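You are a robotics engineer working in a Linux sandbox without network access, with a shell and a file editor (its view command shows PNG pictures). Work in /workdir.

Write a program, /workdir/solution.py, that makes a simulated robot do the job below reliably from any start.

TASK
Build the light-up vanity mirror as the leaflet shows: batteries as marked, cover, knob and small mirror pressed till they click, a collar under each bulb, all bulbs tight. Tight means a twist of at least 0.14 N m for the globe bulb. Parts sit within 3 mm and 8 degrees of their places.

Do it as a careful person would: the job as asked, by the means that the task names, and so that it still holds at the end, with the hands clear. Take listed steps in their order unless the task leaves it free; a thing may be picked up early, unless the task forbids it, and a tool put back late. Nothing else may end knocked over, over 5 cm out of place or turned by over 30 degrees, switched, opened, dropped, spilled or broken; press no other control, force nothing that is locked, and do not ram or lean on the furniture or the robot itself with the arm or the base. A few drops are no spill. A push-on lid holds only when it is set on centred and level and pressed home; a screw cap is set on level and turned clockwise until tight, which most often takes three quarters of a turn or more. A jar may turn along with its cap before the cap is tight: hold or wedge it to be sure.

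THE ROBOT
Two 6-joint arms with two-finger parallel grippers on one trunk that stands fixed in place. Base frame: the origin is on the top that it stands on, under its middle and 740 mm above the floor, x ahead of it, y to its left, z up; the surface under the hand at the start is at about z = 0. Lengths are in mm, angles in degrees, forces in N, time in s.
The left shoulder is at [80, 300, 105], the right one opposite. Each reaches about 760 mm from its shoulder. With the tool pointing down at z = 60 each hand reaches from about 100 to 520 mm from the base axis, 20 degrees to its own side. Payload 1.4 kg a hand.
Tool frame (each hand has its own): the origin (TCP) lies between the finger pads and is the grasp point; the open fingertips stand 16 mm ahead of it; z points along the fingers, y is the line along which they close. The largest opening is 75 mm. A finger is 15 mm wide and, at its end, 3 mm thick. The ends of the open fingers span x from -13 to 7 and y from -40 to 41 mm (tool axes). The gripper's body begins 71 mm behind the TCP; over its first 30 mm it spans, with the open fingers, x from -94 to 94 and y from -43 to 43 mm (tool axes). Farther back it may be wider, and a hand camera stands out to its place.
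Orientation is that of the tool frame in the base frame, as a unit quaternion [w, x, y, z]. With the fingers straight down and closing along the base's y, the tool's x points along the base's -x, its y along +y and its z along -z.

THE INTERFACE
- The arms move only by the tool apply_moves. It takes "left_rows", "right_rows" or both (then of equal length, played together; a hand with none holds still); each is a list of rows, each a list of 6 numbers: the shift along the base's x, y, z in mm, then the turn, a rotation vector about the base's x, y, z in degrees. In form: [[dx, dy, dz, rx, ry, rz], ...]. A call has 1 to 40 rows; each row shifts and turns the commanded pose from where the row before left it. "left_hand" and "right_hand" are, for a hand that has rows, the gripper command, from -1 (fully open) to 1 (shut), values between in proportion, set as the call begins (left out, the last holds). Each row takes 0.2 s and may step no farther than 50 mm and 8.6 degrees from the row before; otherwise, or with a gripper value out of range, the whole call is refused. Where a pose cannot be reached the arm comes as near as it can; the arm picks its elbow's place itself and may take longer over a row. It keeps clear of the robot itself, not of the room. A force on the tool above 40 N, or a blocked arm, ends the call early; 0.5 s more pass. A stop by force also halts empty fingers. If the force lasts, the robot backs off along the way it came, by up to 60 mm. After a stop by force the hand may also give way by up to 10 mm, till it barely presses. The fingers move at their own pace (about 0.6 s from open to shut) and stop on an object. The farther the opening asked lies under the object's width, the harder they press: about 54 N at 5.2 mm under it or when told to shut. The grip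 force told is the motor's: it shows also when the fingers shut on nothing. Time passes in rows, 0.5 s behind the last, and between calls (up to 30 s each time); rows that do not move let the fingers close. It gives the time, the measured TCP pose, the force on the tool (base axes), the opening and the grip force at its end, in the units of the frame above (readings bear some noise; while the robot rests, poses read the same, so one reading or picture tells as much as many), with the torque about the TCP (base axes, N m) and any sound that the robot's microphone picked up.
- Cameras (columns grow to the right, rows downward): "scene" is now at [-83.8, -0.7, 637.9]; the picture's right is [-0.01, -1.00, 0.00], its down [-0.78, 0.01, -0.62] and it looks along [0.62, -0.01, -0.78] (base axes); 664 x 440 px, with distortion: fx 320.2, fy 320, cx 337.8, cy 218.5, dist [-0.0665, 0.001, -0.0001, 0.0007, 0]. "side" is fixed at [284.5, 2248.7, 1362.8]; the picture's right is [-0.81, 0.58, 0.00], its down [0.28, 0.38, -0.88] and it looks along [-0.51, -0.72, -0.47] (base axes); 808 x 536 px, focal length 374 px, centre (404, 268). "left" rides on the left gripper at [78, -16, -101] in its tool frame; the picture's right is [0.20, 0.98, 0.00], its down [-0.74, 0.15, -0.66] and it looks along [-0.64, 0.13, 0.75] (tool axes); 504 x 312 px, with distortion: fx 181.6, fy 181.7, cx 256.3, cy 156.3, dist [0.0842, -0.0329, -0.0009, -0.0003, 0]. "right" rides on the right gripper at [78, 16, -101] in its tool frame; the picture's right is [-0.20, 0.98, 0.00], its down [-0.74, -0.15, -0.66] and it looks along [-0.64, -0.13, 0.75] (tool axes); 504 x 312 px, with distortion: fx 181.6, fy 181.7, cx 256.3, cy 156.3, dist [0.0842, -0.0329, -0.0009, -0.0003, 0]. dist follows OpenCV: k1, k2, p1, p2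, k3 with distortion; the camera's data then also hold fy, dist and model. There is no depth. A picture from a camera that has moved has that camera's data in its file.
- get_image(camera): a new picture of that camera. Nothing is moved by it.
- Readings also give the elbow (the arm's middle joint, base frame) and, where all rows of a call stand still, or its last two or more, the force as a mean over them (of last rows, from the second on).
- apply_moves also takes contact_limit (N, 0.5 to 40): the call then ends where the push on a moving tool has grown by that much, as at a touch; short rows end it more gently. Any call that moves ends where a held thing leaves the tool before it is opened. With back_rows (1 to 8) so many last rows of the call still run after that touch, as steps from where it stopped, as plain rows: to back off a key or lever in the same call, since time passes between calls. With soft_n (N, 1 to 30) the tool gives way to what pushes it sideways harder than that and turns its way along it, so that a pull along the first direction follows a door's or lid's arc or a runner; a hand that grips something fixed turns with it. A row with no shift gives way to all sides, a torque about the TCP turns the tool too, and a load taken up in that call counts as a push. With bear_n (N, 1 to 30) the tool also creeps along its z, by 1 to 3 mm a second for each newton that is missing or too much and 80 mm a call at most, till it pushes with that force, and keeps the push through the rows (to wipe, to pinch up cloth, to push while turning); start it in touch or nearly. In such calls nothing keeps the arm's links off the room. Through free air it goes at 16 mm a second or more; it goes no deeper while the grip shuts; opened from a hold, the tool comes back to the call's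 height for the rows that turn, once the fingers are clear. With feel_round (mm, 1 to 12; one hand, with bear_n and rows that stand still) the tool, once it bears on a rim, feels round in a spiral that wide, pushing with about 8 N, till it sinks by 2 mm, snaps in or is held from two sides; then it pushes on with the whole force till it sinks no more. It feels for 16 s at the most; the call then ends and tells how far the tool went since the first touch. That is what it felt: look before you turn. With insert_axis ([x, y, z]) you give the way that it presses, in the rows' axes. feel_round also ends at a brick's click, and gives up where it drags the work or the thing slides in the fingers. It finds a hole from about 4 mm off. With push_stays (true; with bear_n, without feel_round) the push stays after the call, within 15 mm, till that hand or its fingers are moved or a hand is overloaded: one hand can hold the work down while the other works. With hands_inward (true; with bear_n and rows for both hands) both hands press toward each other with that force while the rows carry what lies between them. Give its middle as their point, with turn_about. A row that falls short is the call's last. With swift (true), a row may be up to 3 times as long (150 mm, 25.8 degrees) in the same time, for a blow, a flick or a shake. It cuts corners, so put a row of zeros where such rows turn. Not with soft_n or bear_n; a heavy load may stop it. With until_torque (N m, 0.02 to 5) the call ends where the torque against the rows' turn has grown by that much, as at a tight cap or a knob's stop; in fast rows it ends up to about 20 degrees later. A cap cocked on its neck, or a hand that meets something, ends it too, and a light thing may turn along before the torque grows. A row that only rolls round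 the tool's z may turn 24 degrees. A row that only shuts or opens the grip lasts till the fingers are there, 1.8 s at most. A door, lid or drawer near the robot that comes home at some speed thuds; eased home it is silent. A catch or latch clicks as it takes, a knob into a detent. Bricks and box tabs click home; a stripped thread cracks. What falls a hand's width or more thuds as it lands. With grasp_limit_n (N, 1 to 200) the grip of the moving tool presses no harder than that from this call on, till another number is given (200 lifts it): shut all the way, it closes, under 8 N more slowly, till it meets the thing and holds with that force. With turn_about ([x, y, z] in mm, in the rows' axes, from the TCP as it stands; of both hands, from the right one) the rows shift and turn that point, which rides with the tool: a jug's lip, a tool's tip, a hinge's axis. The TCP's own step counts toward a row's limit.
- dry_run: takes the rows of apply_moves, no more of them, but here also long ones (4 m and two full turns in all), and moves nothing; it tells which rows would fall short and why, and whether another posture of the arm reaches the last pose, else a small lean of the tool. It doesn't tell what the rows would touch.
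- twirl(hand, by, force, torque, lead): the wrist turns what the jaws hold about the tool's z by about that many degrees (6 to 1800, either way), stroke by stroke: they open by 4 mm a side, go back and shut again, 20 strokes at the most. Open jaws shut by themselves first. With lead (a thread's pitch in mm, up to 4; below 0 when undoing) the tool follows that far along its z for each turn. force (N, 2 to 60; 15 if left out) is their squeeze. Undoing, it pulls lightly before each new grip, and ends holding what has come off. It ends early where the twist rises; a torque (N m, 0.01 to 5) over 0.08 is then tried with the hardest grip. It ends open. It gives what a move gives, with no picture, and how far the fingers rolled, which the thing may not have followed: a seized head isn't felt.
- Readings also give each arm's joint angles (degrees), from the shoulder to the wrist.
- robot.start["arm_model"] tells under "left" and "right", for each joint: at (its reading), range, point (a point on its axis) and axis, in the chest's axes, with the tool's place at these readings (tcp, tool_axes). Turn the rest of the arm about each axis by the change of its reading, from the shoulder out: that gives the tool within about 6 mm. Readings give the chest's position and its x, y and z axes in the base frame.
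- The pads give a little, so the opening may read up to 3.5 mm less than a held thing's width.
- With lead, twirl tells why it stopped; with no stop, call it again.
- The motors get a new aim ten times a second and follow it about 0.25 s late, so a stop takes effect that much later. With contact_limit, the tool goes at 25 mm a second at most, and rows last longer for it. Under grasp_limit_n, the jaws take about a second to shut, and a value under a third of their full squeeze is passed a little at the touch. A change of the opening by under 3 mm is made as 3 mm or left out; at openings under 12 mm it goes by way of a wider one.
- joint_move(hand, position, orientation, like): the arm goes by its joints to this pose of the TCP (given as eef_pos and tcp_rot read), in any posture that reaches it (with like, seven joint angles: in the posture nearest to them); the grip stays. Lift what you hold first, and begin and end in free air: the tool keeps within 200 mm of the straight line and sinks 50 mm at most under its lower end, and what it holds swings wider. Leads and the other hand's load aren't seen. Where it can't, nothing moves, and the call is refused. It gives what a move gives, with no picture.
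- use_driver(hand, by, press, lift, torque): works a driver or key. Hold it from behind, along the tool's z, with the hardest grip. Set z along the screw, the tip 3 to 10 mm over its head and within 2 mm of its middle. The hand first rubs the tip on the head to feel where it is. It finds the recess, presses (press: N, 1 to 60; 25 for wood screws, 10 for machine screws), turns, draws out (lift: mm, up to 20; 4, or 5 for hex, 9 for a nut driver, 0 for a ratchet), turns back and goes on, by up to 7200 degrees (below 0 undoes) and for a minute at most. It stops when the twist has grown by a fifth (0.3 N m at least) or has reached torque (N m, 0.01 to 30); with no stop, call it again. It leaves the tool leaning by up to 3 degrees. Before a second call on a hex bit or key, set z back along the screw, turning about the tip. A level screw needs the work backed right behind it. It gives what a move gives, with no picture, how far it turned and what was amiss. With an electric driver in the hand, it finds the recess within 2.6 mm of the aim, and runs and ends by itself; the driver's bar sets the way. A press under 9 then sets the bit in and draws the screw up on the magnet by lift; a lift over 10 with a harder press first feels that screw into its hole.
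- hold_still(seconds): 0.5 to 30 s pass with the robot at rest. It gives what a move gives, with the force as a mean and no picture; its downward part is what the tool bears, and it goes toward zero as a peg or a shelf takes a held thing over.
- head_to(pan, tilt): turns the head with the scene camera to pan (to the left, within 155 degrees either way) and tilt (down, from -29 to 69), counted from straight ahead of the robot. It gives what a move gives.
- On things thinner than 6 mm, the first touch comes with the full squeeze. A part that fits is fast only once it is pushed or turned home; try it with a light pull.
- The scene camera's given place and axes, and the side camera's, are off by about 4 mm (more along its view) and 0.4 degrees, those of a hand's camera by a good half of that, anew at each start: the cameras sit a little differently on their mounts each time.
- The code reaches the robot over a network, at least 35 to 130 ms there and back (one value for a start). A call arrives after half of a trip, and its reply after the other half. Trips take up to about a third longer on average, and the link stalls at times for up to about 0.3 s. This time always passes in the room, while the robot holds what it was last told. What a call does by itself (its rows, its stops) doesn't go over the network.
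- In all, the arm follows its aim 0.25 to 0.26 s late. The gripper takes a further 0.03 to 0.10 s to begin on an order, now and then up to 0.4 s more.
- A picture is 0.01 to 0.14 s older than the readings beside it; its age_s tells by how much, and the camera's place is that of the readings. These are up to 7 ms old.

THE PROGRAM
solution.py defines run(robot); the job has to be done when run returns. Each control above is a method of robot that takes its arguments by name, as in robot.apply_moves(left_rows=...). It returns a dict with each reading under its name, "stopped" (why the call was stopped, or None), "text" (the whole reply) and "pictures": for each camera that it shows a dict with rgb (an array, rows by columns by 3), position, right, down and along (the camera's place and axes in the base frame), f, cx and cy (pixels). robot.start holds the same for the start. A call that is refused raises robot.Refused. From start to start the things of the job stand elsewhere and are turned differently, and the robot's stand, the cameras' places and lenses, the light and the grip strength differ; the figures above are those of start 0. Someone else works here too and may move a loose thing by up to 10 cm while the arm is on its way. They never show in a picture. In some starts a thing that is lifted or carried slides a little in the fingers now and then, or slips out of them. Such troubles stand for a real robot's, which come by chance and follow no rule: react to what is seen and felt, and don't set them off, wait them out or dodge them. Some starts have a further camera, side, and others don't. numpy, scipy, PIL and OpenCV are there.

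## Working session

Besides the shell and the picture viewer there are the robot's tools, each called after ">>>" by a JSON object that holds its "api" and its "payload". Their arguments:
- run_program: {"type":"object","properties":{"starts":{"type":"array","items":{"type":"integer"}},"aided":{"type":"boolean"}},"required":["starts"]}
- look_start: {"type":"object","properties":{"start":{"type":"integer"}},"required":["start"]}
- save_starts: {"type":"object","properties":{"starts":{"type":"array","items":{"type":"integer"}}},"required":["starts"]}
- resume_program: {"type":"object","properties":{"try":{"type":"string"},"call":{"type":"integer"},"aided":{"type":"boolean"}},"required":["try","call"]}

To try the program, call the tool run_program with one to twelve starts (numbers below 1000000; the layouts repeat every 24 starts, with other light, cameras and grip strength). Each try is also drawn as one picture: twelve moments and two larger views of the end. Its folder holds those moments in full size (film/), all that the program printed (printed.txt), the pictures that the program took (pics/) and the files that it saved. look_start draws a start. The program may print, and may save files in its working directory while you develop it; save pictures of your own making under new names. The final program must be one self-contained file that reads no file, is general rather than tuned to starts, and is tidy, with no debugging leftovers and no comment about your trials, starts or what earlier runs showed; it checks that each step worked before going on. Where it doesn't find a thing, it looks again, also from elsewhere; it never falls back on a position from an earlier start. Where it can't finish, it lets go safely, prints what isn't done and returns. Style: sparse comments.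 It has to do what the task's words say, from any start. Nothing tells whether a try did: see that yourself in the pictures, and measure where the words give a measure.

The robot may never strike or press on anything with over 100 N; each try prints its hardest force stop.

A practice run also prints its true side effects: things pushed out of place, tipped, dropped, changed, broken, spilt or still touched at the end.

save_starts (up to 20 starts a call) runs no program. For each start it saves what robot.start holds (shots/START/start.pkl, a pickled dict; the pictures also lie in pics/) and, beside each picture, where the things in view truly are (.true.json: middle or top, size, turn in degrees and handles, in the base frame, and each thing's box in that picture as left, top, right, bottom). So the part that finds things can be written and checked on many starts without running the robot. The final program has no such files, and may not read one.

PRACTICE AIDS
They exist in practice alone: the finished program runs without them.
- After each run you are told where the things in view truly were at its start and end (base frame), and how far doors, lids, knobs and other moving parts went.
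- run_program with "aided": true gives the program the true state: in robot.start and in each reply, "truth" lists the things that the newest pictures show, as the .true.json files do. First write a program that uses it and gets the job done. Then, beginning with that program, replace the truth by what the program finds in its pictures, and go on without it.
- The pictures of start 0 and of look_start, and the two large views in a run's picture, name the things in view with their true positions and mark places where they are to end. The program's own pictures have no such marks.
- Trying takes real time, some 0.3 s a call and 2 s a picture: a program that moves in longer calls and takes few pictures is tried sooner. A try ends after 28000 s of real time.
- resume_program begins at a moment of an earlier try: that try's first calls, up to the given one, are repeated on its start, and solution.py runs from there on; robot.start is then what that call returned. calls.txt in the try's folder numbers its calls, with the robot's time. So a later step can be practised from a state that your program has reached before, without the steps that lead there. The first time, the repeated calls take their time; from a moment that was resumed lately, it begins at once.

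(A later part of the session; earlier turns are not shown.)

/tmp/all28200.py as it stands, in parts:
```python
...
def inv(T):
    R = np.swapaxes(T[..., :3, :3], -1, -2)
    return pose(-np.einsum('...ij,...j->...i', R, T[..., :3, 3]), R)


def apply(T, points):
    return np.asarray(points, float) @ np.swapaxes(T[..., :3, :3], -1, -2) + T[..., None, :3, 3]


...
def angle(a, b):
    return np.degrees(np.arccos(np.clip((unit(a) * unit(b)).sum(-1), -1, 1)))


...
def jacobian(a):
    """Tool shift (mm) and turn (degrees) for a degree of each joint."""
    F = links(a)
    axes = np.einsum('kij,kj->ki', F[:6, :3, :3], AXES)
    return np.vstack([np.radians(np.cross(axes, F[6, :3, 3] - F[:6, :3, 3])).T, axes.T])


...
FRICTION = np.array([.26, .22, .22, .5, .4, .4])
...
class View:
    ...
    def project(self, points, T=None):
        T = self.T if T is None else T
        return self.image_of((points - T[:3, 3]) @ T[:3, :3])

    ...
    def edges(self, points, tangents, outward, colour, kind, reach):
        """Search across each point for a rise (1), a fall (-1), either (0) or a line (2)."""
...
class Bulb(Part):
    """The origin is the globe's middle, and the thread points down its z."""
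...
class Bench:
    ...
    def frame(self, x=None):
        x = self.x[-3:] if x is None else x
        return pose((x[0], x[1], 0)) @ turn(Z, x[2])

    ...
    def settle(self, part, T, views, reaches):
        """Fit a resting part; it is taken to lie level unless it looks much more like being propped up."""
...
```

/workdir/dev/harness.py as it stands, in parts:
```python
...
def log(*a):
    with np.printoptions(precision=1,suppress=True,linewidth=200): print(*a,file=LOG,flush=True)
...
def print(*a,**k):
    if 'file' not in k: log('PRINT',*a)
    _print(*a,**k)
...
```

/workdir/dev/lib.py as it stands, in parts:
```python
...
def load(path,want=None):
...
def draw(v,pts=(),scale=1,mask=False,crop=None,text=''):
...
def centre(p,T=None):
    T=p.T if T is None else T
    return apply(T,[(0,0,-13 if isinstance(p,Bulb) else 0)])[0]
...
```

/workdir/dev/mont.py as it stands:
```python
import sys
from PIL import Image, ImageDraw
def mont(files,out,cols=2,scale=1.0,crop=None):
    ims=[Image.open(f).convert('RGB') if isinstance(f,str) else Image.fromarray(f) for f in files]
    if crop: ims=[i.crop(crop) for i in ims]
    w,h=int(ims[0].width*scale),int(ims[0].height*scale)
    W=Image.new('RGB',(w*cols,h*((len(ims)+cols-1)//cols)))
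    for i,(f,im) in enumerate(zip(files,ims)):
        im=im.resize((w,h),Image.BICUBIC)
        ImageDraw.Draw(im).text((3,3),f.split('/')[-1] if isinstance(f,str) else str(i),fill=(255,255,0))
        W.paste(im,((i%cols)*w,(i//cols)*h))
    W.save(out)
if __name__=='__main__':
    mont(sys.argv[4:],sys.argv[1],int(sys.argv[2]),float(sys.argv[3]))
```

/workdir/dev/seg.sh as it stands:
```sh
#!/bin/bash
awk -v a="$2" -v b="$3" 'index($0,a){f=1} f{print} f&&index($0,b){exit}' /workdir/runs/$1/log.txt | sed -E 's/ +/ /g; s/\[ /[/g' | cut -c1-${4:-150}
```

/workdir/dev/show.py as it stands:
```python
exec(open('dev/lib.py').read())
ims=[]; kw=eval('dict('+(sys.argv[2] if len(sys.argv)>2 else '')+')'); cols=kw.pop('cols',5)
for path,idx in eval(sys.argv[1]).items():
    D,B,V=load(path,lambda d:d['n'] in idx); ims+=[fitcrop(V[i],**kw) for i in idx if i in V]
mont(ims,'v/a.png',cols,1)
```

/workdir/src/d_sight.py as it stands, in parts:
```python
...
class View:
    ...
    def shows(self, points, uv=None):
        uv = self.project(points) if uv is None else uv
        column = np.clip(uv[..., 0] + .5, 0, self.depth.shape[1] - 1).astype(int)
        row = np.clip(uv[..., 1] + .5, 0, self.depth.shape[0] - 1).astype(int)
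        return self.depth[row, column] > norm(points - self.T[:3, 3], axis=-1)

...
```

View /workdir/v/a.png

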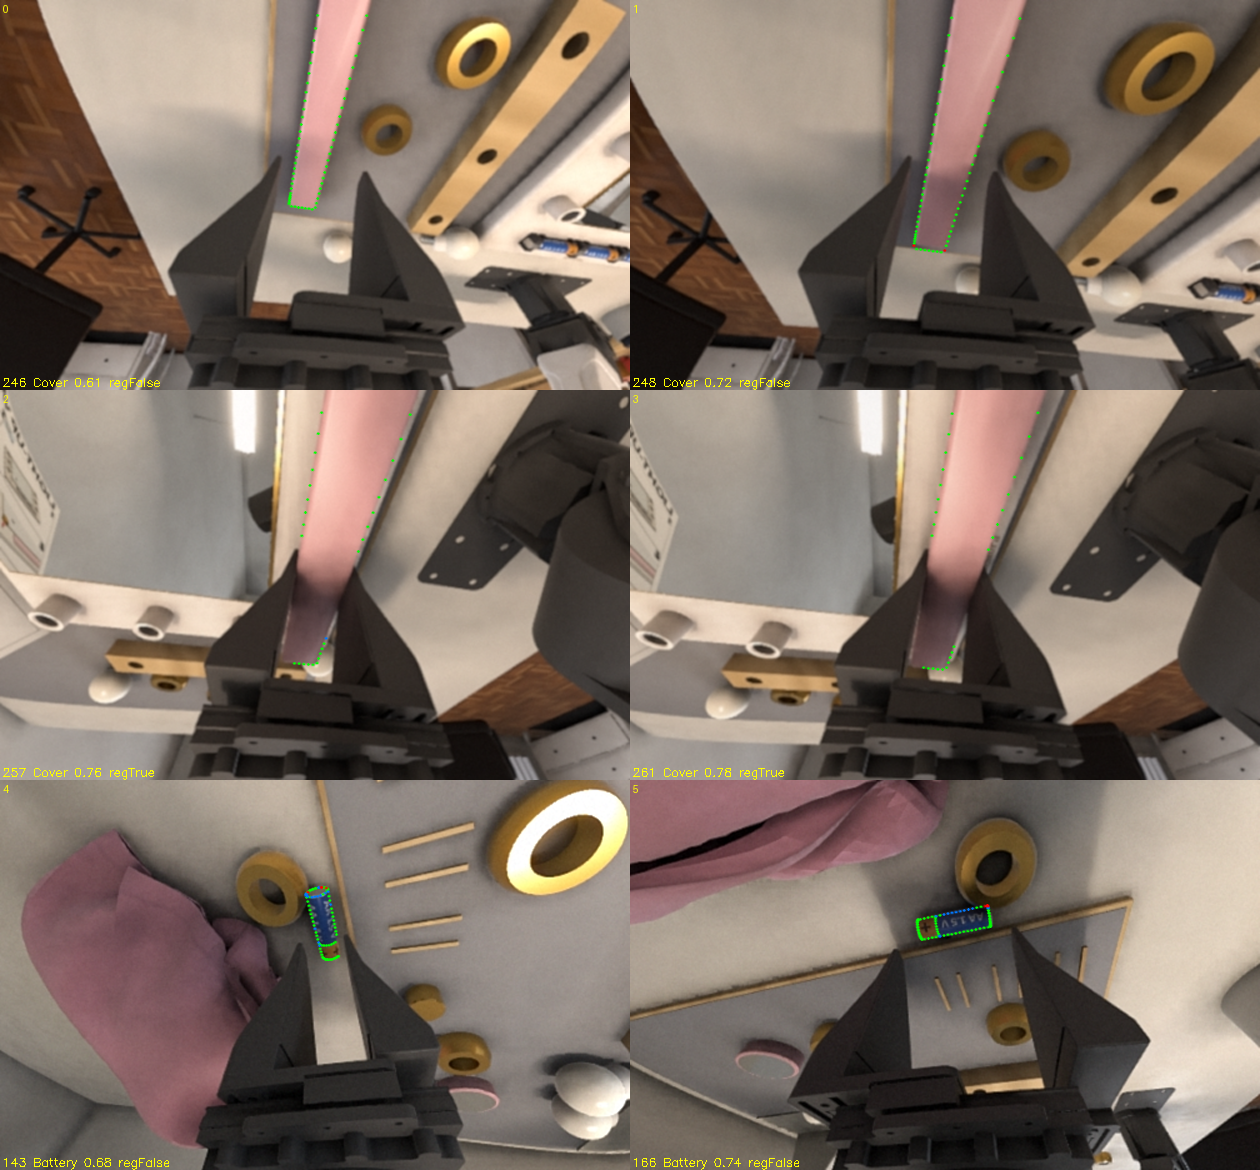

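```bash
cd /workdir && cat src/e_pfind.py; sed -n 1,145p src/c_room.py
```

```text
KINDS = (Battery, Cover, Mirror, Collar, Knob, Bulb)


# ------------------------------------------------------------ finding parts

def sharpness(view, centres):
    sight = view.T[:3, 3] - centres
    return np.minimum(2, (300 / norm(sight, axis=-1)) ** 2) * np.clip(unit(sight)[..., 2], .05, 1)


def pooled(views, centres, measure):
    """The mean over the views of a score, each weighted by how well it shows the spot."""
    total, weights = np.zeros(len(centres)), np.full(len(centres), .06)
    for view in views:
        weight = sharpness(view, centres)
        uv = view.project(centres)
        some = (weight > .12) & (uv > -30).all(1) & (uv < np.add(view.depth.shape[::-1], 30)).all(1)
        if some.any():
            score, share = measure(view, some)
            weight = weight[some] * np.clip(2 * share - .7, 0, 1)
            total[some] += weight * score
            weights[some] += weight
    return total / weights


def colour_scores(marks, T, views):
    def measure(view, some):
        score, share = 0, 1
        for colour, weight, points in marks:
            p = apply(T[some], points)
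            uv = view.project(p)
            seen = view.shows(p, uv)
            score = score + weight * (sample(view.map(colour), uv) * seen).sum(1) / (seen.sum(1) + 1e-6)
            share = np.minimum(share, seen.mean(1) + .2 * (weight < 0))
        return score, share
    return pooled(views, T[:, :3, 3], measure)


def slope_scores(view, p, outward):
    """How well the picture's slopes run across the outlines p."""
    uv = view.project(p)
    n = unit(view.project(p + outward) - uv)
    g, seen = sample(view.map('slope'), uv), view.shows(p, uv)
    across = (abs((g * n).sum(-1)) - abs(g[..., 0] * n[..., 1] - g[..., 1] * n[..., 0])) / (norm(g, axis=-1) + .015)
    return (across * seen).sum(-1) / (seen.sum(-1) + 1e-6), seen.mean(-1)


def globe_scores(centres, views):
    def measure(view, some):
        sight = unit(centres[some] - view.T[:3, 3])[:, None]
        u = unit(np.cross(sight, [1, .1, 0]))
        out = circle(18)[:, :1] * u + circle(18)[:, 1:2] * np.cross(sight, u)
        return slope_scores(view, centres[some, None] + 20 * out, out)
    return pooled(views, centres, measure)


def peaks(scores, centres, apart, count, least):
    scores, found = scores.copy(), []
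    while len(found) < count and len(scores) and scores.max() > least:
        found.append(scores.argmax())
        scores[norm(centres - centres[found[-1]], axis=1) < apart] = -9
    return found


def neck_pose(centre, views, floor):
    """The likeliest way for a bulb's neck to point from a globe at centre."""
    drops = [d for d in (-3, 16, 30, 43, 65) if abs(centre[2] - floor - max(20, 7 + 46 * np.sin(np.radians(d)))) < 11]
    ways = [(yaw, 90 - drop) for yaw in range(0, 360, 10) for drop in drops or [16]]
    if centre[2] - floor > 40:
        ways.append((0, 0))
    T = np.array([pose(centre) @ turn(Z, yaw) @ turn(Y, tilt) for yaw, tilt in ways])
    stations = np.array([(-19, 12), (-23, 12), (-27, 12), (-33, 6.8), (-37, 6.8), (-41, 6.8)])

    def measure(view, some):
        axis, sight = T[some, :3, 2], unit(centre - view.T[:3, 3])
        side = unit(np.cross(axis, sight))[:, None]
        out = np.concatenate([side * s + 0 * stations[:, :1] for s in (1, -1)], 1)
        p = centre + np.tile(axis[:, None] * stations[:, :1], (1, 2, 1)) + out * np.tile(stations[:, 1:], (2, 1))
        open_air = norm(np.cross(p - centre, sight), axis=-1) > 22
        each, seen = slope_scores(view, p[..., None, :], out[..., None, :])
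        return (each * open_air + .25 * ~open_air).mean(1), seen.mean(1)

    score = (pooled(views, T[:, :3, 3], measure)
             + .4 * colour_scores([('white', 1, spots((-6, 0, 6), (-6, 6), -24))], T, views))
    return T[score.argmax()]


def fit_part(part, T, views, mean, spread, reaches):
    """Fit the outline to the views; gives the pose and the share of the outline that is found."""
    information = np.diag([10.] * 7)
    information[:6, :6] = np.linalg.inv(spread if np.ndim(spread) == 2 else np.diag(spread) ** 2)
    for reach in reaches:
        data = []
        for view in views:
            p, tangents, outward = part.outline(T, view.T[:3, 3])
            found, n, strength, shown = view.edges(p, tangents, outward, 'tones', 0, reach)
            good = strength > .022
            data.append((view, apply(inv(T), p[good]), found[good], n[good], shown.sum()))

        def residuals(x):
            S = moved(T, x[:6])
            return np.concatenate([((v.project(apply(S, p)) - found) * n).sum(1) + x[6] for v, p, found, n, _ in data])

        x, told, r = solve_pose(residuals, 7, information, np.r_[gap(mean, T), 0], reach / 4, 2)
        T = moved(T, x[:6])
    return T, (abs(r) < .7).sum() / (sum(d[4] for d in data) + 8)


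def promising(part, T, view, shifts, spins):
    """Those shifts and turns of T whose outlines follow the picture's slopes best."""
    starts = []
    for spin in spins:
        S = moved(T, np.r_[0, 0, 0, spin])
        p, _, outward = part.outline(S, view.T[:3, 3])
        score, seen = slope_scores(view, p + shifts[:, None], outward)
        score = score * (seen > .2) + .3 * colour_scores(part.marks, pose(shifts) @ S, [view]) - .002 * norm(spin)
        starts += [(score[i], pose(shifts[i]) @ S) for i in peaks(score, shifts, 2.5, 3, 0)]
    return [S for _, S in sorted(starts, key=lambda start: -start[0])[:14]]


def best_views(part, T, views, count):
    rim = apply(T, part.balls[:, :3])
    worth = [sharpness(v, T[:3, 3]) * v.shows(np.vstack([rim + 9 * d for d in (X, -X, Y, -Y)])).mean() ** 2 for v in views]
    return [views[i] for i in np.argsort(worth)[::-1][:count] if worth[i] > .08]


# ------------------------------------------------------- shapes and clearance

class Solid:
    """A box, or with two sizes an upright cylinder, rounded outward by pad."""

    def __init__(self, T, half, pad=0, floor=False, profile=None):
        self.T, self.half, self.pad, self.floor = T, np.array(half, float), pad, floor
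        self.reach, self.profile = norm(self.half) + pad, profile

    def distance(self, points):
        p = (points - self.T[:3, 3]) @ self.T[:3, :3]
        if len(self.half) == 2:
            p = np.stack([np.hypot(p[..., 0], p[..., 1]), p[..., 2]], -1)
        q = abs(p) - self.half
        return norm(np.maximum(q, 0), axis=-1) + np.minimum(q.max(-1), 0) - self.pad

    def outline(self, eye):
        """Points, tangents and outward normals of the silhouette seen from eye."""
        e = (eye - self.T[:3, 3]) @ self.T[:3, :3]
        if not self.half.any():
            out, k = circle(36) @ along(e, e)[:3, :3].T, self.pad / norm(e)
            rows = [(self.pad * (k * unit(e) + np.sqrt(1 - k * k) * out), np.cross(out, unit(e)), out)]
        elif len(self.half) == 2:
            rows, out = [], circle(int(self.half[0] + 14))
            corners = np.vstack([self.profile[0] * [0, 1], self.profile, self.profile[-1] * [0, 1]])
            normals = unit(np.diff(corners, axis=0)[:, ::-1] * [1, -1])
            for (r, z), (r2, z2), n, m in zip(corners[1:], corners[2:], normals, normals[1:]):
                sight = np.c_[out @ e - r, np.full(len(out), e[2] - z)]
                o = out[(sight @ n > 0) != (sight @ m > 0)]
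                rows.append((r * o + z * Z, np.cross(o, Z), unit((n + m)[0] * o + (n + m)[1] * Z)))
                lean = m[0] * r - m[1] * (e[2] - z)
                for s in (1, -1) if abs(lean) < m[0] * norm(e[:2]) else ():
                    o = turn(Z, heading(e) + s * np.degrees(np.arccos(lean / m[0] / norm(e[:2]))))[:3, 0]
                    run, count = (r2 - r) * o + (z2 - z) * Z, int(abs(z2 - z) / 3) + 1
                    p = r * o + z * Z + np.outer((np.arange(count) + .5) / count, run)
                    rows.append((p, 0 * p + unit(run), 0 * p + m[0] * o + m[1] * Z))
        else:
            rows = []
            for (i, j, k), s, t in itertools.product(((0, 1, 2), (1, 2, 0), (2, 0, 1)), (1, -1), (1, -1)):
                if (s * e[j] > self.half[j]) != (t * e[k] > self.half[k]):
                    out, run = s * np.eye(3)[j] + t * np.eye(3)[k], np.eye(3)[i]
                    p = out * self.half + np.linspace(-run, run, int(self.half[i] / 4) + 4) * (self.half[i] - 2)
                    n = unit(np.cross(run, e - out * self.half))
                    n *= np.sign(n @ out)
                    rows.append((p + self.pad * n, 0 * p + run, 0 * p + n))
        p, tangents, outward = map(np.vstack, zip(*rows))
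        return apply(self.T, p), tangents @ self.T[:3, :3].T, outward @ self.T[:3, :3].T


def lathed(*profile, T=np.eye(4)):
    """A round solid from its radii and heights, bottom first."""
    profile = np.array(profile, float)
    middle = (profile[0, 1] + profile[-1, 1]) / 2
    return Solid(T @ pose(middle * Z), (profile[:, 0].max(), profile[-1, 1] - middle), profile=profile - [0, middle])


def beads(a, b, radius, count):
    return np.c_[np.linspace(a, b, count), np.full(count, radius)]


def finger_balls():
    rows = []
    for z, thick, count in ((14, 2, 3), (9, 2.6, 4), (2, 3.6, 5), (-7, 5.5, 6), (-17, 9, 6),
                            (-29, 14, 5), (-43, 20, 4), (-58, 24, 5)):
        r, back = max(2, thick / 2), np.interp(z, [-55, -40, 16], [-94, -58, -3])
        rows.append(beads((7 - r, thick / 2, z), (back + r, thick / 2, z), r, count))
    return np.vstack(rows)


FINGER = finger_balls()
PALM = np.vstack([beads((-78, y, -80), (-8, y, -80), 17, 3) for y in (-26, 0, 26)]
                 + [beads((-44, 0, -115), (-44, 0, -165), 32, 2)])


def hand_balls(arm, opening):
    side = FINGER + [0, opening / 2, 0, 0]
    lens = arm.given_mount[:3, 3] - 20 * arm.given_mount[:3, 2]
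    return np.vstack([side, side * [1, -1, 1, 1], PALM, np.r_[lens, 19]])


def carried(T, balls):
    centres = apply(T, balls[:, :3])
    return np.concatenate([centres, np.broadcast_to(balls[:, 3:], centres.shape[:-1] + (1,))], -1)


LINK_BALLS = [(1, beads((0, 0, 150), (0, 0, 264), 44, 3)), (2, beads((30, 0, 55), (245, 0, 60), 40, 5)),
              (3, beads((20, 0, 0), (74, 0, 65), 40, 2))]


def body_balls(arm, a, hand):
    F = arm.base() @ links(a)
    return np.concatenate([carried(F[..., i, :, :], b) for i, b in LINK_BALLS + [(6, hand)]], -2)


def inner_room(a, hand):
    """How much nearer the hand may come to the arm's own upper link."""
    F = links(a)
    p = apply(inv(F[..., 1, :, :]) @ F[..., 6, :, :], hand[:, :3])
    p[..., 2] -= np.clip(p[..., 2], 0, 264)
    return (norm(p, axis=-1) - hand[:, 3]).min(-1) - 48


def clearance(balls, solids, table=True):
    """The least distance, for each set of balls, from the table and the solids."""
    centres, radii = balls[..., :3], balls[..., 3]
    least = np.minimum(centres[..., 2] - radii, 45) if table else np.full(radii.shape, 45.)
    for solid in solids:
        near = ((centres - solid.T[:3, 3]) ** 2).sum(-1) < (solid.reach + radii + least) ** 2
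        least[near] = np.minimum(least[near], solid.distance(centres[near]) - radii[near])
    return least.min(-1)


# ------------------------------------------------- the kit, in the frame's axes

BOARD_TOP, RACK_TOP, FRAME_TOP, SOCKET_TOP = 8, 29, 30, 50
SOCKETS = [(x, y) for x in (97, 26, -45) for y in (138, -138)]
RACK_HOLES = [(x, y) for x in (-95, -10, 75) for y in (240, -240)]
BAYS = [(-100, y) for y in (-28, 32, 92)]
PEG, SHAFT, HOLDER = (-22, -62), (-100, -115), (-100, 32)
THREAD, TIGHT = 1080, .14


def frame_solids(frame):
    return ([Solid(frame @ pose((0, 0, 19)), (131, 170, 11), floor=True),
             Solid(frame @ pose((26.4, 0, 30)), (94, 108, 2.3), floor=True),
             Solid(frame @ pose((*PEG, 36)), (5, 6)), Solid(frame @ pose((*SHAFT, 35)), (3, 5))]
            + [Solid(frame @ pose((-100, y, 35)), (10.5, 12, 6)) for y in (-58, 2, 62, 122)]
            + [Solid(frame @ pose((*xy, 40)), (12, 10)) for xy in SOCKETS])


def board_solids(board):
    leaflet = board @ pose((248, 0, 140)) @ turn(Y, 36.1)
    return ([Solid(board @ pose((105, 0, 4)), (250, 440, 4), floor=True),
             Solid(leaflet @ pose((60, 0, 0)), (61, 211, 165)),
             Solid(board @ pose((880, 0, 0)), (500, 2000, 2000))]
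            + [Solid(board @ pose((-10, y, 18.5)), (111, 18, 10.5)) for y in (240, -240)])


def support(board, frame, points):
    """The height of what a thing at these points would rest on."""
    b, f = abs(apply(inv(board @ pose((105, 0, 0))), points)), abs(apply(inv(frame), points))
    height = np.where((b[..., 0] < 250) & (b[..., 1] < 440), BOARD_TOP, 0.)
    return np.where((f[..., 0] < 131) & (f[..., 1] < 170), FRAME_TOP, height)
```

```bash
cd /workdir && for r in 029_start17 029_start33; do grep -B7 -A1 "no hold on the bulb" runs/$r/log.txt | sed -E 's/ +/ /g; s/\[ /[/g' | cut -c1-130; done; grep -B6 -A1 "no hold on the knob" runs/029_start33/log.txt | sed -E 's/ +/ /g; s/\[ /[/g' | cut -c1-130;  dev/seg.sh 029_start32 "call 1387" "Traceback"; grep -B3 "frame is not" runs/029_start3/log.txt | sed -E 's/ +/ /g; s/\[ /[/g' | cut -c1-130; python - <<'E'
import pickle
D=pickle.load(open('/workdir/runs/029_start3/log.pkl','rb'))
for v in D['views']:
    if 272<v['n']<282 or 299<v['n']<306 or 327<v['n']<338 or 548<v['n']<565: print(v['n'],v['quality'],v['local'] is not None,end=' | ')
E
```

```text
 screw True 1150 idle 0.03 6 6 10 11 6 6 21 38 22 true [96, 138, 66] y-60 t0
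MB 388
== seat 13 bulb call 772 clock 1342.0 frame [282.2 316.6 -1. ]
RELAY bulb left cost 41 spread 24 tilts 1 0 [-120.1 -200.2 28.9 -1.6 73.8] -> [-19. -338.1 28. ] 9s call 772
 spot 775 0.66 [-130. -200.4 21.3] t62 true [-133, -201, 25] y-179 t74
 spot 777 0.18 [-132.5 -200.3 23.7] t79 true [-133, -201, 25] y-179 t74
 shut 21.0 z 36.2 [-3.9 2.5 3.5]
PRINT trying again: no hold on the bulb
SCAN 108 call 793 bul81(-118,-198,28)
--
 sight 1093 [-44.5 138.1 73.2] lean 4.0 true [-45, 138, 73] y152 t0 | 6/66 0.59
 confirm 1096 True 0.72 [0.4 -0.1 0.7] 2.3 true [-45, 138, 73] y152 t0
 screw True 1150 idle 0.05 7 8 11 5 14 7 28 35 27 true [-46, 137, 66] y-59 t0
== seat 17 bulb call 1145 clock 2203.6 frame [281.2 315.3 -1. ]
RELAY bulb left cost 60 spread 24 tilts 33 0 [-116.8 -196.5 28.1 -11.5 77.1] -> [-17.9 -336.8 28. ] 8s call 1145
 spot 1148 0.71 [-126.4 -201.3 19.7] t69 true [-131, -199, 25] y166 t74
 spot 1150 0.27 [-127. -200. 20.7] t75 true [-131, -199, 25] y166 t74
PRINT trying again: no hold on the bulb
SCAN 109 call 1169 bul75(-120,-199,28)
== seat 16 bulb call 846 clock 1769.5 frame [339.5 164.8 -0.4]
RELAY bulb right cost 37 spread 60 tilts 14 19 [190.4 -316.9 28. -174.2 74. ] -> [-219.2 -59. 20. ] 13s call 846
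 spot 850 0.47 [207.4 -315. 25.9] t68 true [201, -318, 25] y-7 t74
PRINT trying again: out of reach
PLAN bulb left cost 34 spread 60 tilts 30 50 [165.8 272.6 37.3 -91.2 55.1] -> [-45. 138. 78.] 0s call 854
 spot 857 0.70 [170. 284. 19.2] t61 true [165, 285, 25] y92 t74
 spot 859 0.53 [169.4 283.7 20.7] t61 true [165, 285, 25] y92 t74
PRINT trying again: no hold on the bulb
SCAN 98 call 877 bul65(166,273,28)
 call 202 apply_moves {'heard': 'snap'}
 press clicked 3 [-99.9 31. 39.2 -90. 0.4]
== seat 4 knob call 205 clock 431.1 frame [339.3 166.2 -0.2]
PLAN knob right cost 7 spread 46 tilts 1 0 [23.8 -455.2 8.9 0.2 0.6] -> [-100. -115. 39.] 0s call 205
 spot 209 0.72 [24.7 -454.9 7.9] t0 
 spot 211 0.61 [24.3 -454.2 8.3] t1 
PRINT trying again: no hold on the knob
SCAN 94 call 229 kno89(24,-454,8) sma82(127,-408,15)
RELAY bulb left cost 54 spread 49 tilts 25 14 [-63.6 106.4 52.3 30.2 74.4] -> [-90.2 402.2 28. ] 5s call 1387
 spot 1390 0.60 [-59.1 115.6 52.5] t82 true [-58, 95, 50] y47 t74
 spot 1392 0.40 [-58.1 116.3 49.2] t75 true [-58, 95, 50] y47 t74
PRINT trying again: no hold on the bulb
SCAN 103 call 1410 bul78(-66,106,53)
RELAY bulb left cost 45 spread 24 tilts 14 0 [-65.7 106.4 53.4 116.5 73.8] -> [-107.7 341.3 28. ] 5s call 1410
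 spot 1413 0.68 [-59. 95.2 47.4] t73 true [-59, 95, 49] y37 t74
 spot 1415 0.80 [-59.5 95.2 48.8] t74 true [-59, 95, 49] y37 t74
PRINT trying again: no hold on the bulb
Traceback (most recent call last):
PRINT trying again: the frame is not where it was
--
 spot 295 0.79 [-95.1 -318.5 17.9] t1 true [-95, -318, 17] y-90 t0
 shut 43.3 z 27.6 [-0.5 -1.5 0.1]
 weigh 300 [-0.4 0.4 -1.3 -0.5 0.8 -0.1] 0.79 42.9
PRINT trying again: the frame is not where it was
--
 go [97.7 -137.7 86.2 44.8 0.2] [5.0, 2.0, 3.7]
 sight 556 [97. -138.1 73.7] lean 1.4 true [97, -138, 73] y-45 t0 | 34/64 0.54
 confirm 559 True 0.49 [-0.1 1.1 0.2] 4.0 true [97, -138, 73] y-45 t0
PRINT trying again: the frame is not where it was
274 (0, 0, 0) False | 276 (np.int64(24), np.int64(117), np.float64(3.8001006185043837)) False | 300 (0, 0, 0) False | 302 (np.int64(22), np.int64(118), np.float64(3.495885328024132)) False | 329 (np.int64(47), np.int64(107), np.float64(6.496274493464118)) True | 331 (np.int64(56), np.int64(93), np.float64(0.6555179359428677)) True | 335 (np.int64(35), np.int64(89), np.float64(5.803471724597373)) False | 550 (np.int64(48), np.int64(79), np.float64(1.6940668773406076)) True | 552 (np.int64(41), np.int64(76), np.float64(0.7104160870875965)) True | 556 (np.int64(34), np.int64(64), np.float64(2.5962732569826845)) True | 559 (np.int64(59), np.int64(88), np.float64(1.4897472287893163)) True | 562 (np.int64(38), np.int64(108), np.float64(1.9838410023768658)) False | 
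```

```bash
cd /workdir && cat src/d_sight.py | sed -n 95,200p; cat > dev/f1.py <<'E'
exec(open('dev/lib.py').read())
ims=[]
for path,idx in eval(sys.argv[1]).items():
    D,B,V=load(path,lambda d:d['n'] in idx)
    for i in idx:
        v=V[i]; T0=v.T.copy(); P=apply(v.frame,EDGES[0]) if isinstance(EDGES,(tuple,list)) else None
        ims.append(draw(v,[(P[v.shows(P)],(255,0,0))] if P is not None else [],1.25,text=str(i)))
mont(ims,'v/a.png',2,1)
E
```

```text
COLOURS = {
    'light': lambda r, g, b: (r + g + b) / 3 / exposure(g),
    'tones': lambda r, g, b: np.dstack([(r + g + b) / 3, 2 * (r - g), 1.5 * (g - b)]) / exposure(g),
    'warm': lambda r, g, b: np.log(np.sqrt(r * g) / b),
    'gold': lambda r, g, b: np.clip(np.log(g / b) / .35 - .3, 0, 1),
    'pink': lambda r, g, b: np.clip((np.log(r / g) - .9 * np.log(g / b)) / .11 - .4, 0, 1),
    'red': lambda r, g, b: np.clip(np.log(r / g) / .6, 0, 1),
    'blue': lambda r, g, b: np.clip(np.log(b / r) / .4 - .3, 0, 1),
    'white': lambda r, g, b: (np.clip(g / exposure(g) / .2 - 2.2, 0, 1)
                              * np.clip(2 - np.hypot(np.log(r / g), np.log(g / b)) / .12, 0, 1)),
    'slope': lambda r, g, b: np.dstack(np.gradient(cv2.GaussianBlur((r + g + b) / 3 / exposure(g), (0, 0), .7))[::-1]),
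}


def hand_groups(arm, opening):
    """The hand as a few convex pieces, a little enlarged."""
    z = FINGER[:, 2]
    groups = [PALM[:9] + [0, 0, 0, 4]]
    for flip in (1, -1):
        side = (FINGER + [0, opening / 2, 0, 2]) * [1, flip, 1, 1]
        groups += [side[z > -10], side[z < -5]]
    return groups


def finger_edges(opening):
    z, back = np.linspace(14, -22, 19), np.linspace(13, -22, 12)
    lines = [(np.c_[7 + 0 * z, np.interp(z, [-22, -10, 0, 8, 14], [11.2, 6.7, 5, 3.6, 2.4]), z], (.3, 1, 0)),
             (np.c_[np.interp(back, [-22, 0, 13], [-32.7, -17.8, -6.7]), 0 * back, back], -Y),
             (np.linspace((5, 0, 15.5), (-1, 0, 15.5), 5), -Y)]
    rows = [((p + opening / 2 * Y) * flip, unit(np.gradient(p, axis=0)) * flip, 0 * p + np.multiply(out, flip))
            for p, out in lines for flip in ([1, 1, 1], [1, -1, 1])]
    return map(np.vstack, zip(*rows))


def solve_pose(residuals, count, information, mean, scale, rounds=4):
    """Robust Gauss-Newton with a Gaussian prior; gives the values and what the data told."""
    x = np.zeros(count)
    for _ in range(rounds):
        r = residuals(x)
        J = np.array([residuals(x + .01 * e) - r for e in np.eye(count)]).T / .01
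        weight = 1 / (1 + (r / scale) ** 2) / (.15 + scale ** 2)
        told = J.T @ (weight[:, None] * J)
        x = x + np.linalg.solve(told + information, information @ (mean - x) - J.T @ (weight * r))
    return x, told, residuals(x)


# --------------------------------------------------- the frame as a landmark

def frame_lines():
    def run(a, b, outward, count):
        return np.linspace(a, b, count), np.tile(outward, (count, 1))

    holes = [(np.add((*xy, SOCKET_TOP), 7.05 * circle(14)), circle(14)) for xy in SOCKETS]
    floor = [run((x + s * 6.8, y - 8, 31), (x + s * 6.8, y + 12, 31), s * X, 4)
             for x, y in BAYS for s in (1, -1)]
    rim = ([run((x, -100, 32.3), (x, 100, 32.3), X, 24) for x in (-66.3, 119.1)]
           + [run((-60, y, 32.3), (115, y, 32.3), Y, 22) for y in (-106.4, 106.4)])
    sides = ([run((130 * s, -160, 29.3), (130 * s, 160, 29.3), s * X, 24) for s in (1, -1)]
             + [run((-120, 169 * s, 29.3), (120, 169 * s, 29.3), s * Y, 20) for s in (1, -1)])
    return [(*map(np.vstack, zip(*lines)), colour, kind, least) for lines, colour, kind, least in
            ((holes + floor, 'light', 1, .06), (rim, 'warm', 2, .03), (sides, 'light', -1, .05))]


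def frame_probes():
    dark = [(*xy, 50) for xy in SOCKETS] * 3 + [(-100, y, 31) for y in range(-60, 130, 10)]
    white = ([(x, y, 30) for x in (-75, -9, 62, 122) for y in (-160, -138, -118, 118, 138, 160)]
             + [(x, y, 30) for x in (-122, -79) for y in range(-160, 161, 20)]
             + [p for xy in SOCKETS for p in np.add((*xy, 50), 10 * circle(4))])
    grey = [(x, y, 15) for x in range(-120, 121, 30) for y in (-184, 184)]
    return np.array(dark + white + grey, float), np.repeat([-1.5, 1, -.5], [len(dark), len(white), len(grey)])


FRAME_LINES, (PROBES, PROBE_TONES) = frame_lines(), frame_probes()


def probe_scores(view, p, blur):
    """How well the frame's dark and light spots, given in camera axes, match the picture."""
    uv = view.image_of(p)
    seen = view.shows(view.T[:3, 3] + norm(p, axis=-1)[..., None] * Z, uv)
    tones = sample(np.log(cv2.GaussianBlur(view.map('light'), (0, 0), blur) + .1), uv)
    count = seen.sum(-1, keepdims=True) + 1e-6
    a, b = ((v - (v * seen).sum(-1, keepdims=True) / count) * seen for v in (tones, PROBE_TONES))
    match = (a * b).sum(-1) / np.sqrt((a * a + .01 * seen).sum(-1) * (b * b).sum(-1) + 1e-9)
    return match * np.minimum(1, count[:, 0] / 70) ** .5


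def fit_frame(view, frame, guess, spread, reaches):
    """Move the view's camera, within the given covariance, onto the frame's edges."""
    information = np.linalg.inv(spread)
    for reach in reaches:
        data, shown_count = [], 0
        for points, outward, colour, kind, least in FRAME_LINES:
            points, outward = apply(frame, points), outward @ frame[:3, :3].T
            found, n, strength, shown = view.edges(points, np.cross(outward, Z), outward, colour, kind, reach)
            if kind == -1:
                shown &= ((view.T[:3, 3] - points) * outward).sum(1) < -10
            good = shown & (strength > least)
            data.append((points[good], found[good], n[good]))
            shown_count += shown.sum()
        points, found, n = map(np.vstack, zip(*data))
        residuals = lambda x: ((view.project(points, moved(view.T, x)) - found) * n).sum(1)
        x, told, r = solve_pose(residuals, 6, information, gap(guess, view.T), reach / 7, 3)
        view.T = moved(view.T, x)
    return told, (abs(r) < .5).sum(), shown_count
```

```bash
cd /workdir && cat > dev/f1.py <<'E'
exec(open('dev/lib.py').read())
ims=[]
for path,idx in eval(sys.argv[1]).items():
    D,B,V=load(path,lambda d:d['n'] in idx)
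    for i in idx:
        v=V[i]; pts=[]; frame=v.frame
        for points, outward, colour, kind, least in FRAME_LINES:
            points, outward = apply(frame, points), outward @ frame[:3, :3].T
            found, n, strength, shown = v.edges(points, np.cross(outward, Z), outward, colour, kind, 3)
            if kind == -1: shown &= ((v.T[:3, 3] - points) * outward).sum(1) < -10
            g=shown&(strength>least); r=((found-v.project(points))*n).sum(1)
            pts+=[(points[g&(abs(r)<.7)],(0,255,0)),(points[g&(abs(r)>=.7)],(0,120,255)),(points[shown&~g],(255,0,0))]
        ims.append(draw(v,pts,1.25,text=str((i,int(v.quality[0]),int(v.quality[1])))))
mont(ims,'v/a.png',2,1)
E
python dev/f1.py "{'29/3':[276,562],'29/17':[1093,1007]}"; cp v/a.png v/b.png; python dev/show.py "{'29/17':[777,1150],'29/32':[1392,1415]}" "scale=1.25,full=True,cols=2"
```

```text
(no output)
```

View /workdir/v/b.png

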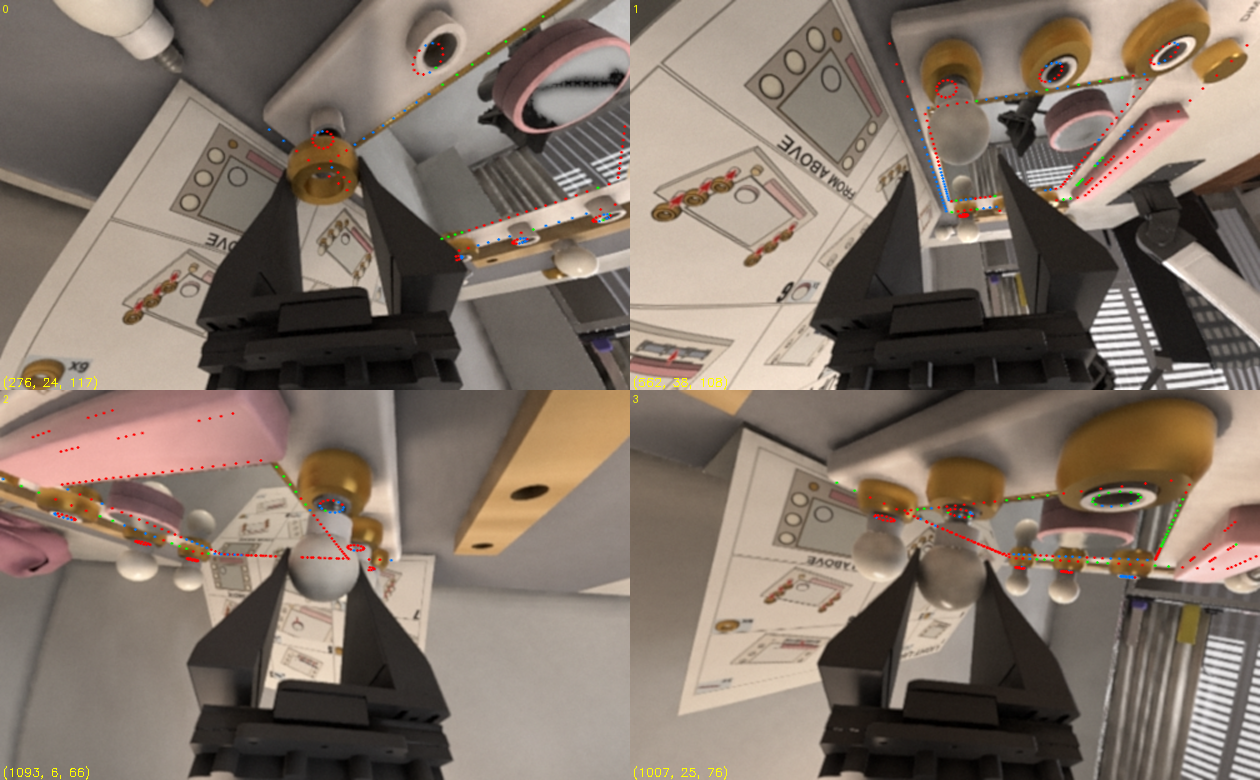

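View /workdir/v/a.png

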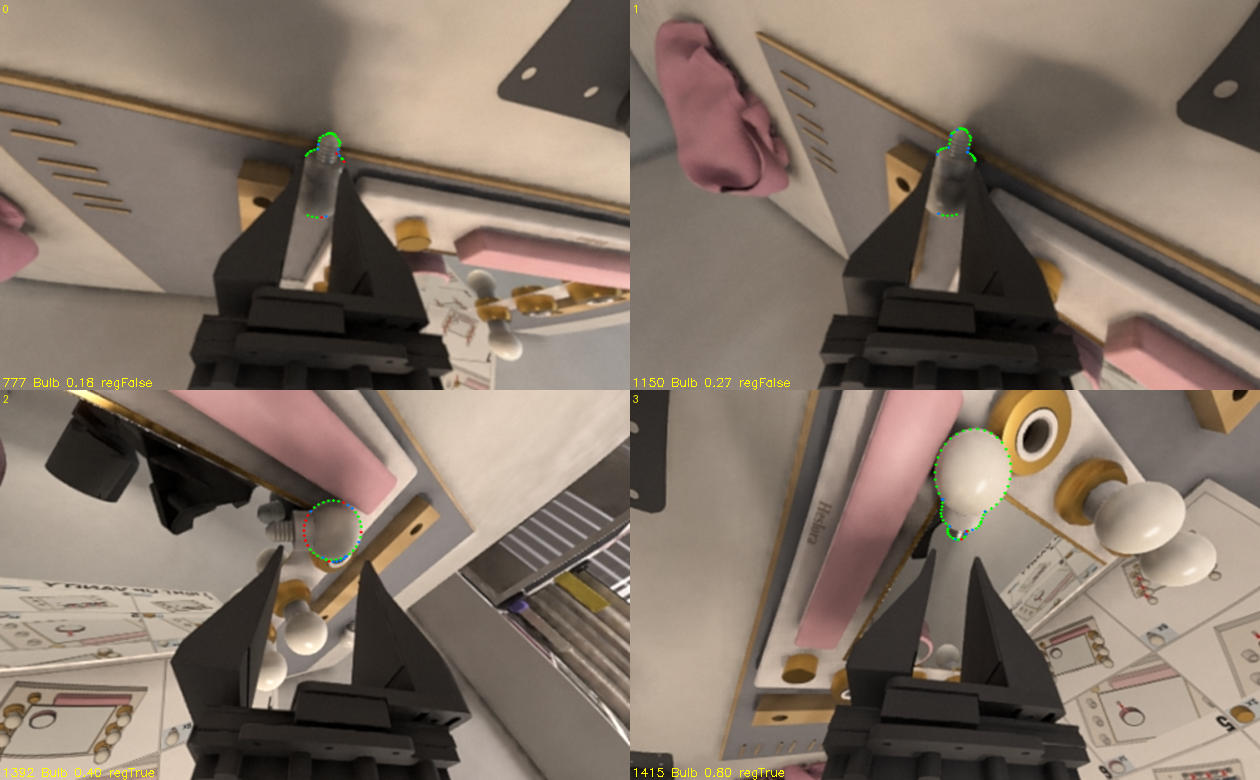

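```bash
cd /workdir && cat > dev/h1.py <<'E'
exec(open('dev/lib.py').read())
for r in sys.argv[1:]:
  H=pickle.load(open(f'runs/{r}/hover.pkl','rb'))
  for hand in ('left',):
    h=[x for x in H if x[0]==hand and x[2]==3]
    groups=[]; last=-99
    for x in h:
        if x[1]>last+14: groups.append([])
        groups[-1].append(x); last=x[1]
    for g in groups:
        g=[x for x in g if abs(x[6]-x[5]).max()<3 or x is g[0]]
        L=np.array([x[8]-x[9]-np.sign(x[10]-x[5])*FRICTION*(abs(x[10]-x[5])>.05) for x in g]); m=np.median(L,0)
        print(g[0][1],len(g),g[0][6].round(0),'lead',m,'cart',jacobian(g[0][9])@m)
E
python dev/h1.py 029_start17; grep -n -E "^(41[3-7]|93|94|95) " runs/029_start17/calls.txt | cut -c1-260
```

```text
68 1 [ -0. -35.  52.  72. -19.  91.] lead [ 1.02 -0.02  0.37 -0.12 -0.46  0.3 ] cart [-0.65  1.1  -1.54 -0.44  0.13  0.7 ]
109 8 [  5. -34.  52.  72.  -2.  97.] lead [ 0.09 -0.25  0.46 -0.14 -0.1   0.22] cart [-1.12 -0.22 -1.64 -0.09  0.04 -0.14]
225 3 [ 52. -31.  51.  55.  -1. -38.] lead [ 0.49 -0.    0.76 -0.96  0.26  0.48] cart [-1.64  2.07 -3.4   0.41  0.19  0.12]
257 30 [ 35. -25.  47.  68.   2. -54.] lead [ 0.23  0.24  0.   -0.12  0.03  0.26] cart [-0.22  0.83 -0.59 -0.04  0.13 -0.02]
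338 28 [ 55.   2.  39.  75. -17. -31.] lead [ 0.17  0.5  -0.42  0.27  0.23  0.37] cart [-0.53  1.44  0.08 -0.15  0.2  -0.25]
442 6 [ 35. -26.  48.  66.   2. -54.] lead [ 0.22 -0.36  0.45 -0.7   0.37 -0.19] cart [ 0.18  2.02 -1.41  0.65 -0.29  0.43]
477 6 [-34. -24.  47.  59.   4. -33.] lead [ 0.16 -0.24  0.25  0.05 -0.05  0.25] cart [-0.83  1.15 -0.54  0.05  0.06 -0.09]
506 4 [-23. -26.  50.  47.  22. -48.] lead [ 0.41  0.07  0.15 -0.11 -0.43  0.52] cart [-0.5   0.79 -1.17 -0.09  0.36 -0.2 ]
532 1 [18. 19.  6. 66. -0. 94.] lead [-0.28 -0.99  0.18 -0.2   0.77  0.13] cart [ 0.59  0.66  5.77  1.06 -0.7  -0.38]
553 1 [-15.  19.   6.  65.   1. -74.] lead [ 0.17 -0.54 -0.29  0.26 -0.12  0.36] cart [ 0.7   0.63  4.46 -0.23 -0.53 -0.2 ]
574 3 [22.  7. 20. 63. -1. 83.] lead [-0.01  0.82 -1.22  0.47  0.08 -0.42] cart [3.17 1.61 1.41 0.02 0.09 0.42]
597 1 [-24.   2.  24.  60.  10. -67.] lead [ 0.14 -0.61  0.15 -0.26 -0.03  0.32] cart [ 0.72  0.47  2.24 -0.25 -0.63 -0.18]
644 7 [30. -5. 32. 63. -0. 75.] lead [-0.16  0.12 -0.65  0.34  0.16 -0.06] cart [ 1.75  0.75  2.49  0.23 -0.08 -0.1 ]
672 6 [-31. -12.  37.  58.   6. -45.] lead [ 0.39  0.54 -0.91  0.25 -0.28  0.72] cart [ 3.06 -0.49  2.21 -0.13  0.02 -0.38]
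713 5 [ 37.  14.   8.  63. -41.  81.] lead [-0.41 -0.13 -0.92  0.32 -0.1  -0.06] cart [ 3.51 -0.83  5.24  0.35 -0.61 -0.38]
925 5 [ 16.  -4.  28.  52.  41. -67.] lead [-0.01  0.24 -1.14  0.78  0.04 -0.01] cart [ 2.08  0.73  4.18  0.08 -0.11  0.01]
1002 3 [-48.  -1.  28.  64.  49. -94.] lead [ 0.35 -0.11 -0.63  0.61  0.27  0.38] cart [ 1.55  1.68  3.64  0.3  -0.1   0.1 ]
1088 3 [ 57. -11.  32.  67. -39.  88.] lead [-0.19 -0.1  -0.87  0.45  0.11 -0.43] cart [ 1.21  1.04  4.18  0.25 -0.06  0.14]
1198 90 [-49. -19.  38.  63.  32. -76.] lead [ 1.23 -0.44  0.1  -0.77 -0.4   1.52] cart [ 3.21  2.1   1.01 -0.35 -0.08 -0.12]
1361 6 [-57. -20.  40.  64.  41. -83.] lead [ 1.16 -0.84  0.39 -0.91 -0.32  1.74] cart [ 2.47  2.68  0.87 -0.27 -0.02 -0.2 ]
93:93 202.7 s apply_moves
94:94 202.8 s get_image
95:95 204.8 s apply_moves
413:413 704.4 s apply_moves
414:414 705.6 s apply_moves
415:415 707.6 s apply_moves
416:416 708.4 s joint_move
417:417 713.5 s apply_moves
```

```bash
cd /workdir && cat > dev/b5.py <<'E'
exec(open('dev/lib.py').read())
D,B,V=load('29/17',lambda d:d['n'] in (261,267,272,277))
for n,v in V.items():
    T=inv(v.frame)@v.T@v.fits[0][1]; print(n,'high end towards',T[:2,0]*np.sign(T[2,0]),np.degrees(T[2,0]).round(1))
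import re
rows=[]
for path in ('29/3','29/17','29/32','28/9','28/21','28/8'):
    p='runs/%03d_start%s'%(int(path.split('/')[0]),path.split('/')[1])
    if not os.path.exists(p+'/log.pkl'): continue
    ns={int(m[0]):m for m in re.findall(r'spot (\d+) ([\d.]+) \[.*\] t(\d+) true \[(.*)\] y(-?\d+) t(\d+)',open(p+'/log.txt').read())}
    D,B,V=load(path,lambda d:d['n'] in ns and d['fits'] and d['fits'][0][0]=='Bulb')
    for n,v in V.items():
        m=ns[n]
        if int(m[5])<30: continue
        T=v.T@v.fits[0][1]; part=Bulb(T); out=[]
        _f=fit_part
        def fit_part(*a):
            r=_f(*a); out.append(r); return r
        B.settle(part,T,[v],(5,3,2)); fit_part=_f
        if len(out)<2: continue
        tr=np.array(eval(m[3])); e=lambda T:centre(part,inv(v.frame)@T)-tr
        print(path,n,'true t',m[5],'| level %.2f t%.0f'%(out[0][1],angle(out[0][0][:3,2],Z)),e(out[0][0]).round(0),'| prop %+.2f t%.0f'%(out[1][1]-out[0][1],angle(out[1][0][:3,2],Z)),e(out[1][0]).round(0))
E
python dev/b5.py | awk '!/prop/ || /prop \+0\.(0[3-9]|[1-9])/' | sed -E 's/ +/ /g'
```

```text
261 high end towards [0. 1.] -3.3
267 high end towards [0. 1.] -2.4
272 high end towards [-0. 1.] -2.6
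277 high end towards [-0. 1.] -2.4
29/3 898 true t 74 | level 0.71 t72 [-0. -0. -1.] | prop +0.03 t69 [-0. -0. -0.]
29/17 775 true t 74 | level 0.64 t62 [ 3. 0. -4.] | prop +0.05 t57 [ 3. 1. -5.]
29/17 777 true t 74 | level 0.29 t62 [ 1. 2. -4.] | prop +0.37 t82 [-2. 1. 0.]
29/17 812 true t 74 | level 0.64 t72 [-3. 0. 0.] | prop +0.08 t69 [-3. 0. 1.]
29/17 814 true t 74 | level 0.65 t72 [-2. 1. 0.] | prop +0.03 t66 [-2. 1. 2.]
29/17 892 true t 74 | level 0.66 t72 [-2. -0. -1.] | prop +0.10 t66 [-2. -0. -1.]
29/17 991 true t 74 | level 0.65 t73 [-1. -1. -1.] | prop +0.12 t63 [-1. -2. -2.]
29/17 1148 true t 74 | level 0.68 t63 [ 4. -2. -5.] | prop +0.05 t68 [ 5. -3. -6.]
29/17 1150 true t 74 | level 0.37 t62 [ 4. -2. -4.] | prop +0.38 t78 [ 2. -0. -3.]
29/17 1172 true t 74 | level 0.72 t60 [ 1. 0. -3.] | prop +0.03 t57 [ 0. 1. -0.]
29/17 1350 true t 74 | level 0.70 t72 [1. 1. 0.] | prop +0.07 t63 [2. 1. 1.]
29/17 1352 true t 74 | level 0.60 t71 [1. 2. 1.] | prop +0.04 t66 [1. 1. 2.]
29/32 891 true t 74 | level 0.40 t73 [26. 6. 1.] | prop +0.28 t54 [23. 5. -2.]
29/32 924 true t 74 | level 0.75 t73 [-1. -0. 0.] | prop +0.04 t72 [-1. -0. 1.]
29/32 992 true t 74 | level 0.71 t72 [-1. 0. -0.] | prop +0.04 t70 [-2. 2. 3.]
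29/32 994 true t 74 | level 0.72 t72 [0. 0. 0.] | prop +0.06 t71 [-0. 2. 2.]
29/32 1260 true t 74 | level 0.73 t72 [1. 0. 0.] | prop +0.04 t67 [1. 0. 2.]
29/32 1376 true t 74 | level 0.25 t74 [-17. 10. -4.] | prop +0.15 t6 [-11. 8. 5.]
29/32 1390 true t 74 | level 0.44 t73 [-1. 23. -3.] | prop +0.16 t82 [-2. 20. 3.]
29/32 1392 true t 74 | level 0.50 t75 [-0. 21. -1.] | prop +0.04 t80 [-2. 20. 2.]
29/32 1413 true t 74 | level 0.68 t73 [ 0. 0. -2.] | prop +0.03 t72 [-1. 0. 0.]
```

```bash
cd /workdir && python dev/show.py "{'29/32':[891,898,1376,1385],'29/3':[869,876,982,640]}" "scale=2.2,h=155,cols=4"; grep -E "spot (891|898|1376|1385) " runs/029_start32/log.txt
```

```text
  spot 891 0.68 [159.6 386.3  22.9] t54 true [136, 381, 25] y-163 t74
  spot 898 0.62 [136.8 384.9  22.3] t70 true [136, 381, 25] y-163 t74
  spot 1376 0.47 [-68.4 103.   55. ] t6 true [-58, 95, 50] y47 t74
  spot 1385 0.42 [-56.8 116.9  47.5] t74 true [-58, 95, 50] y47 t74
```

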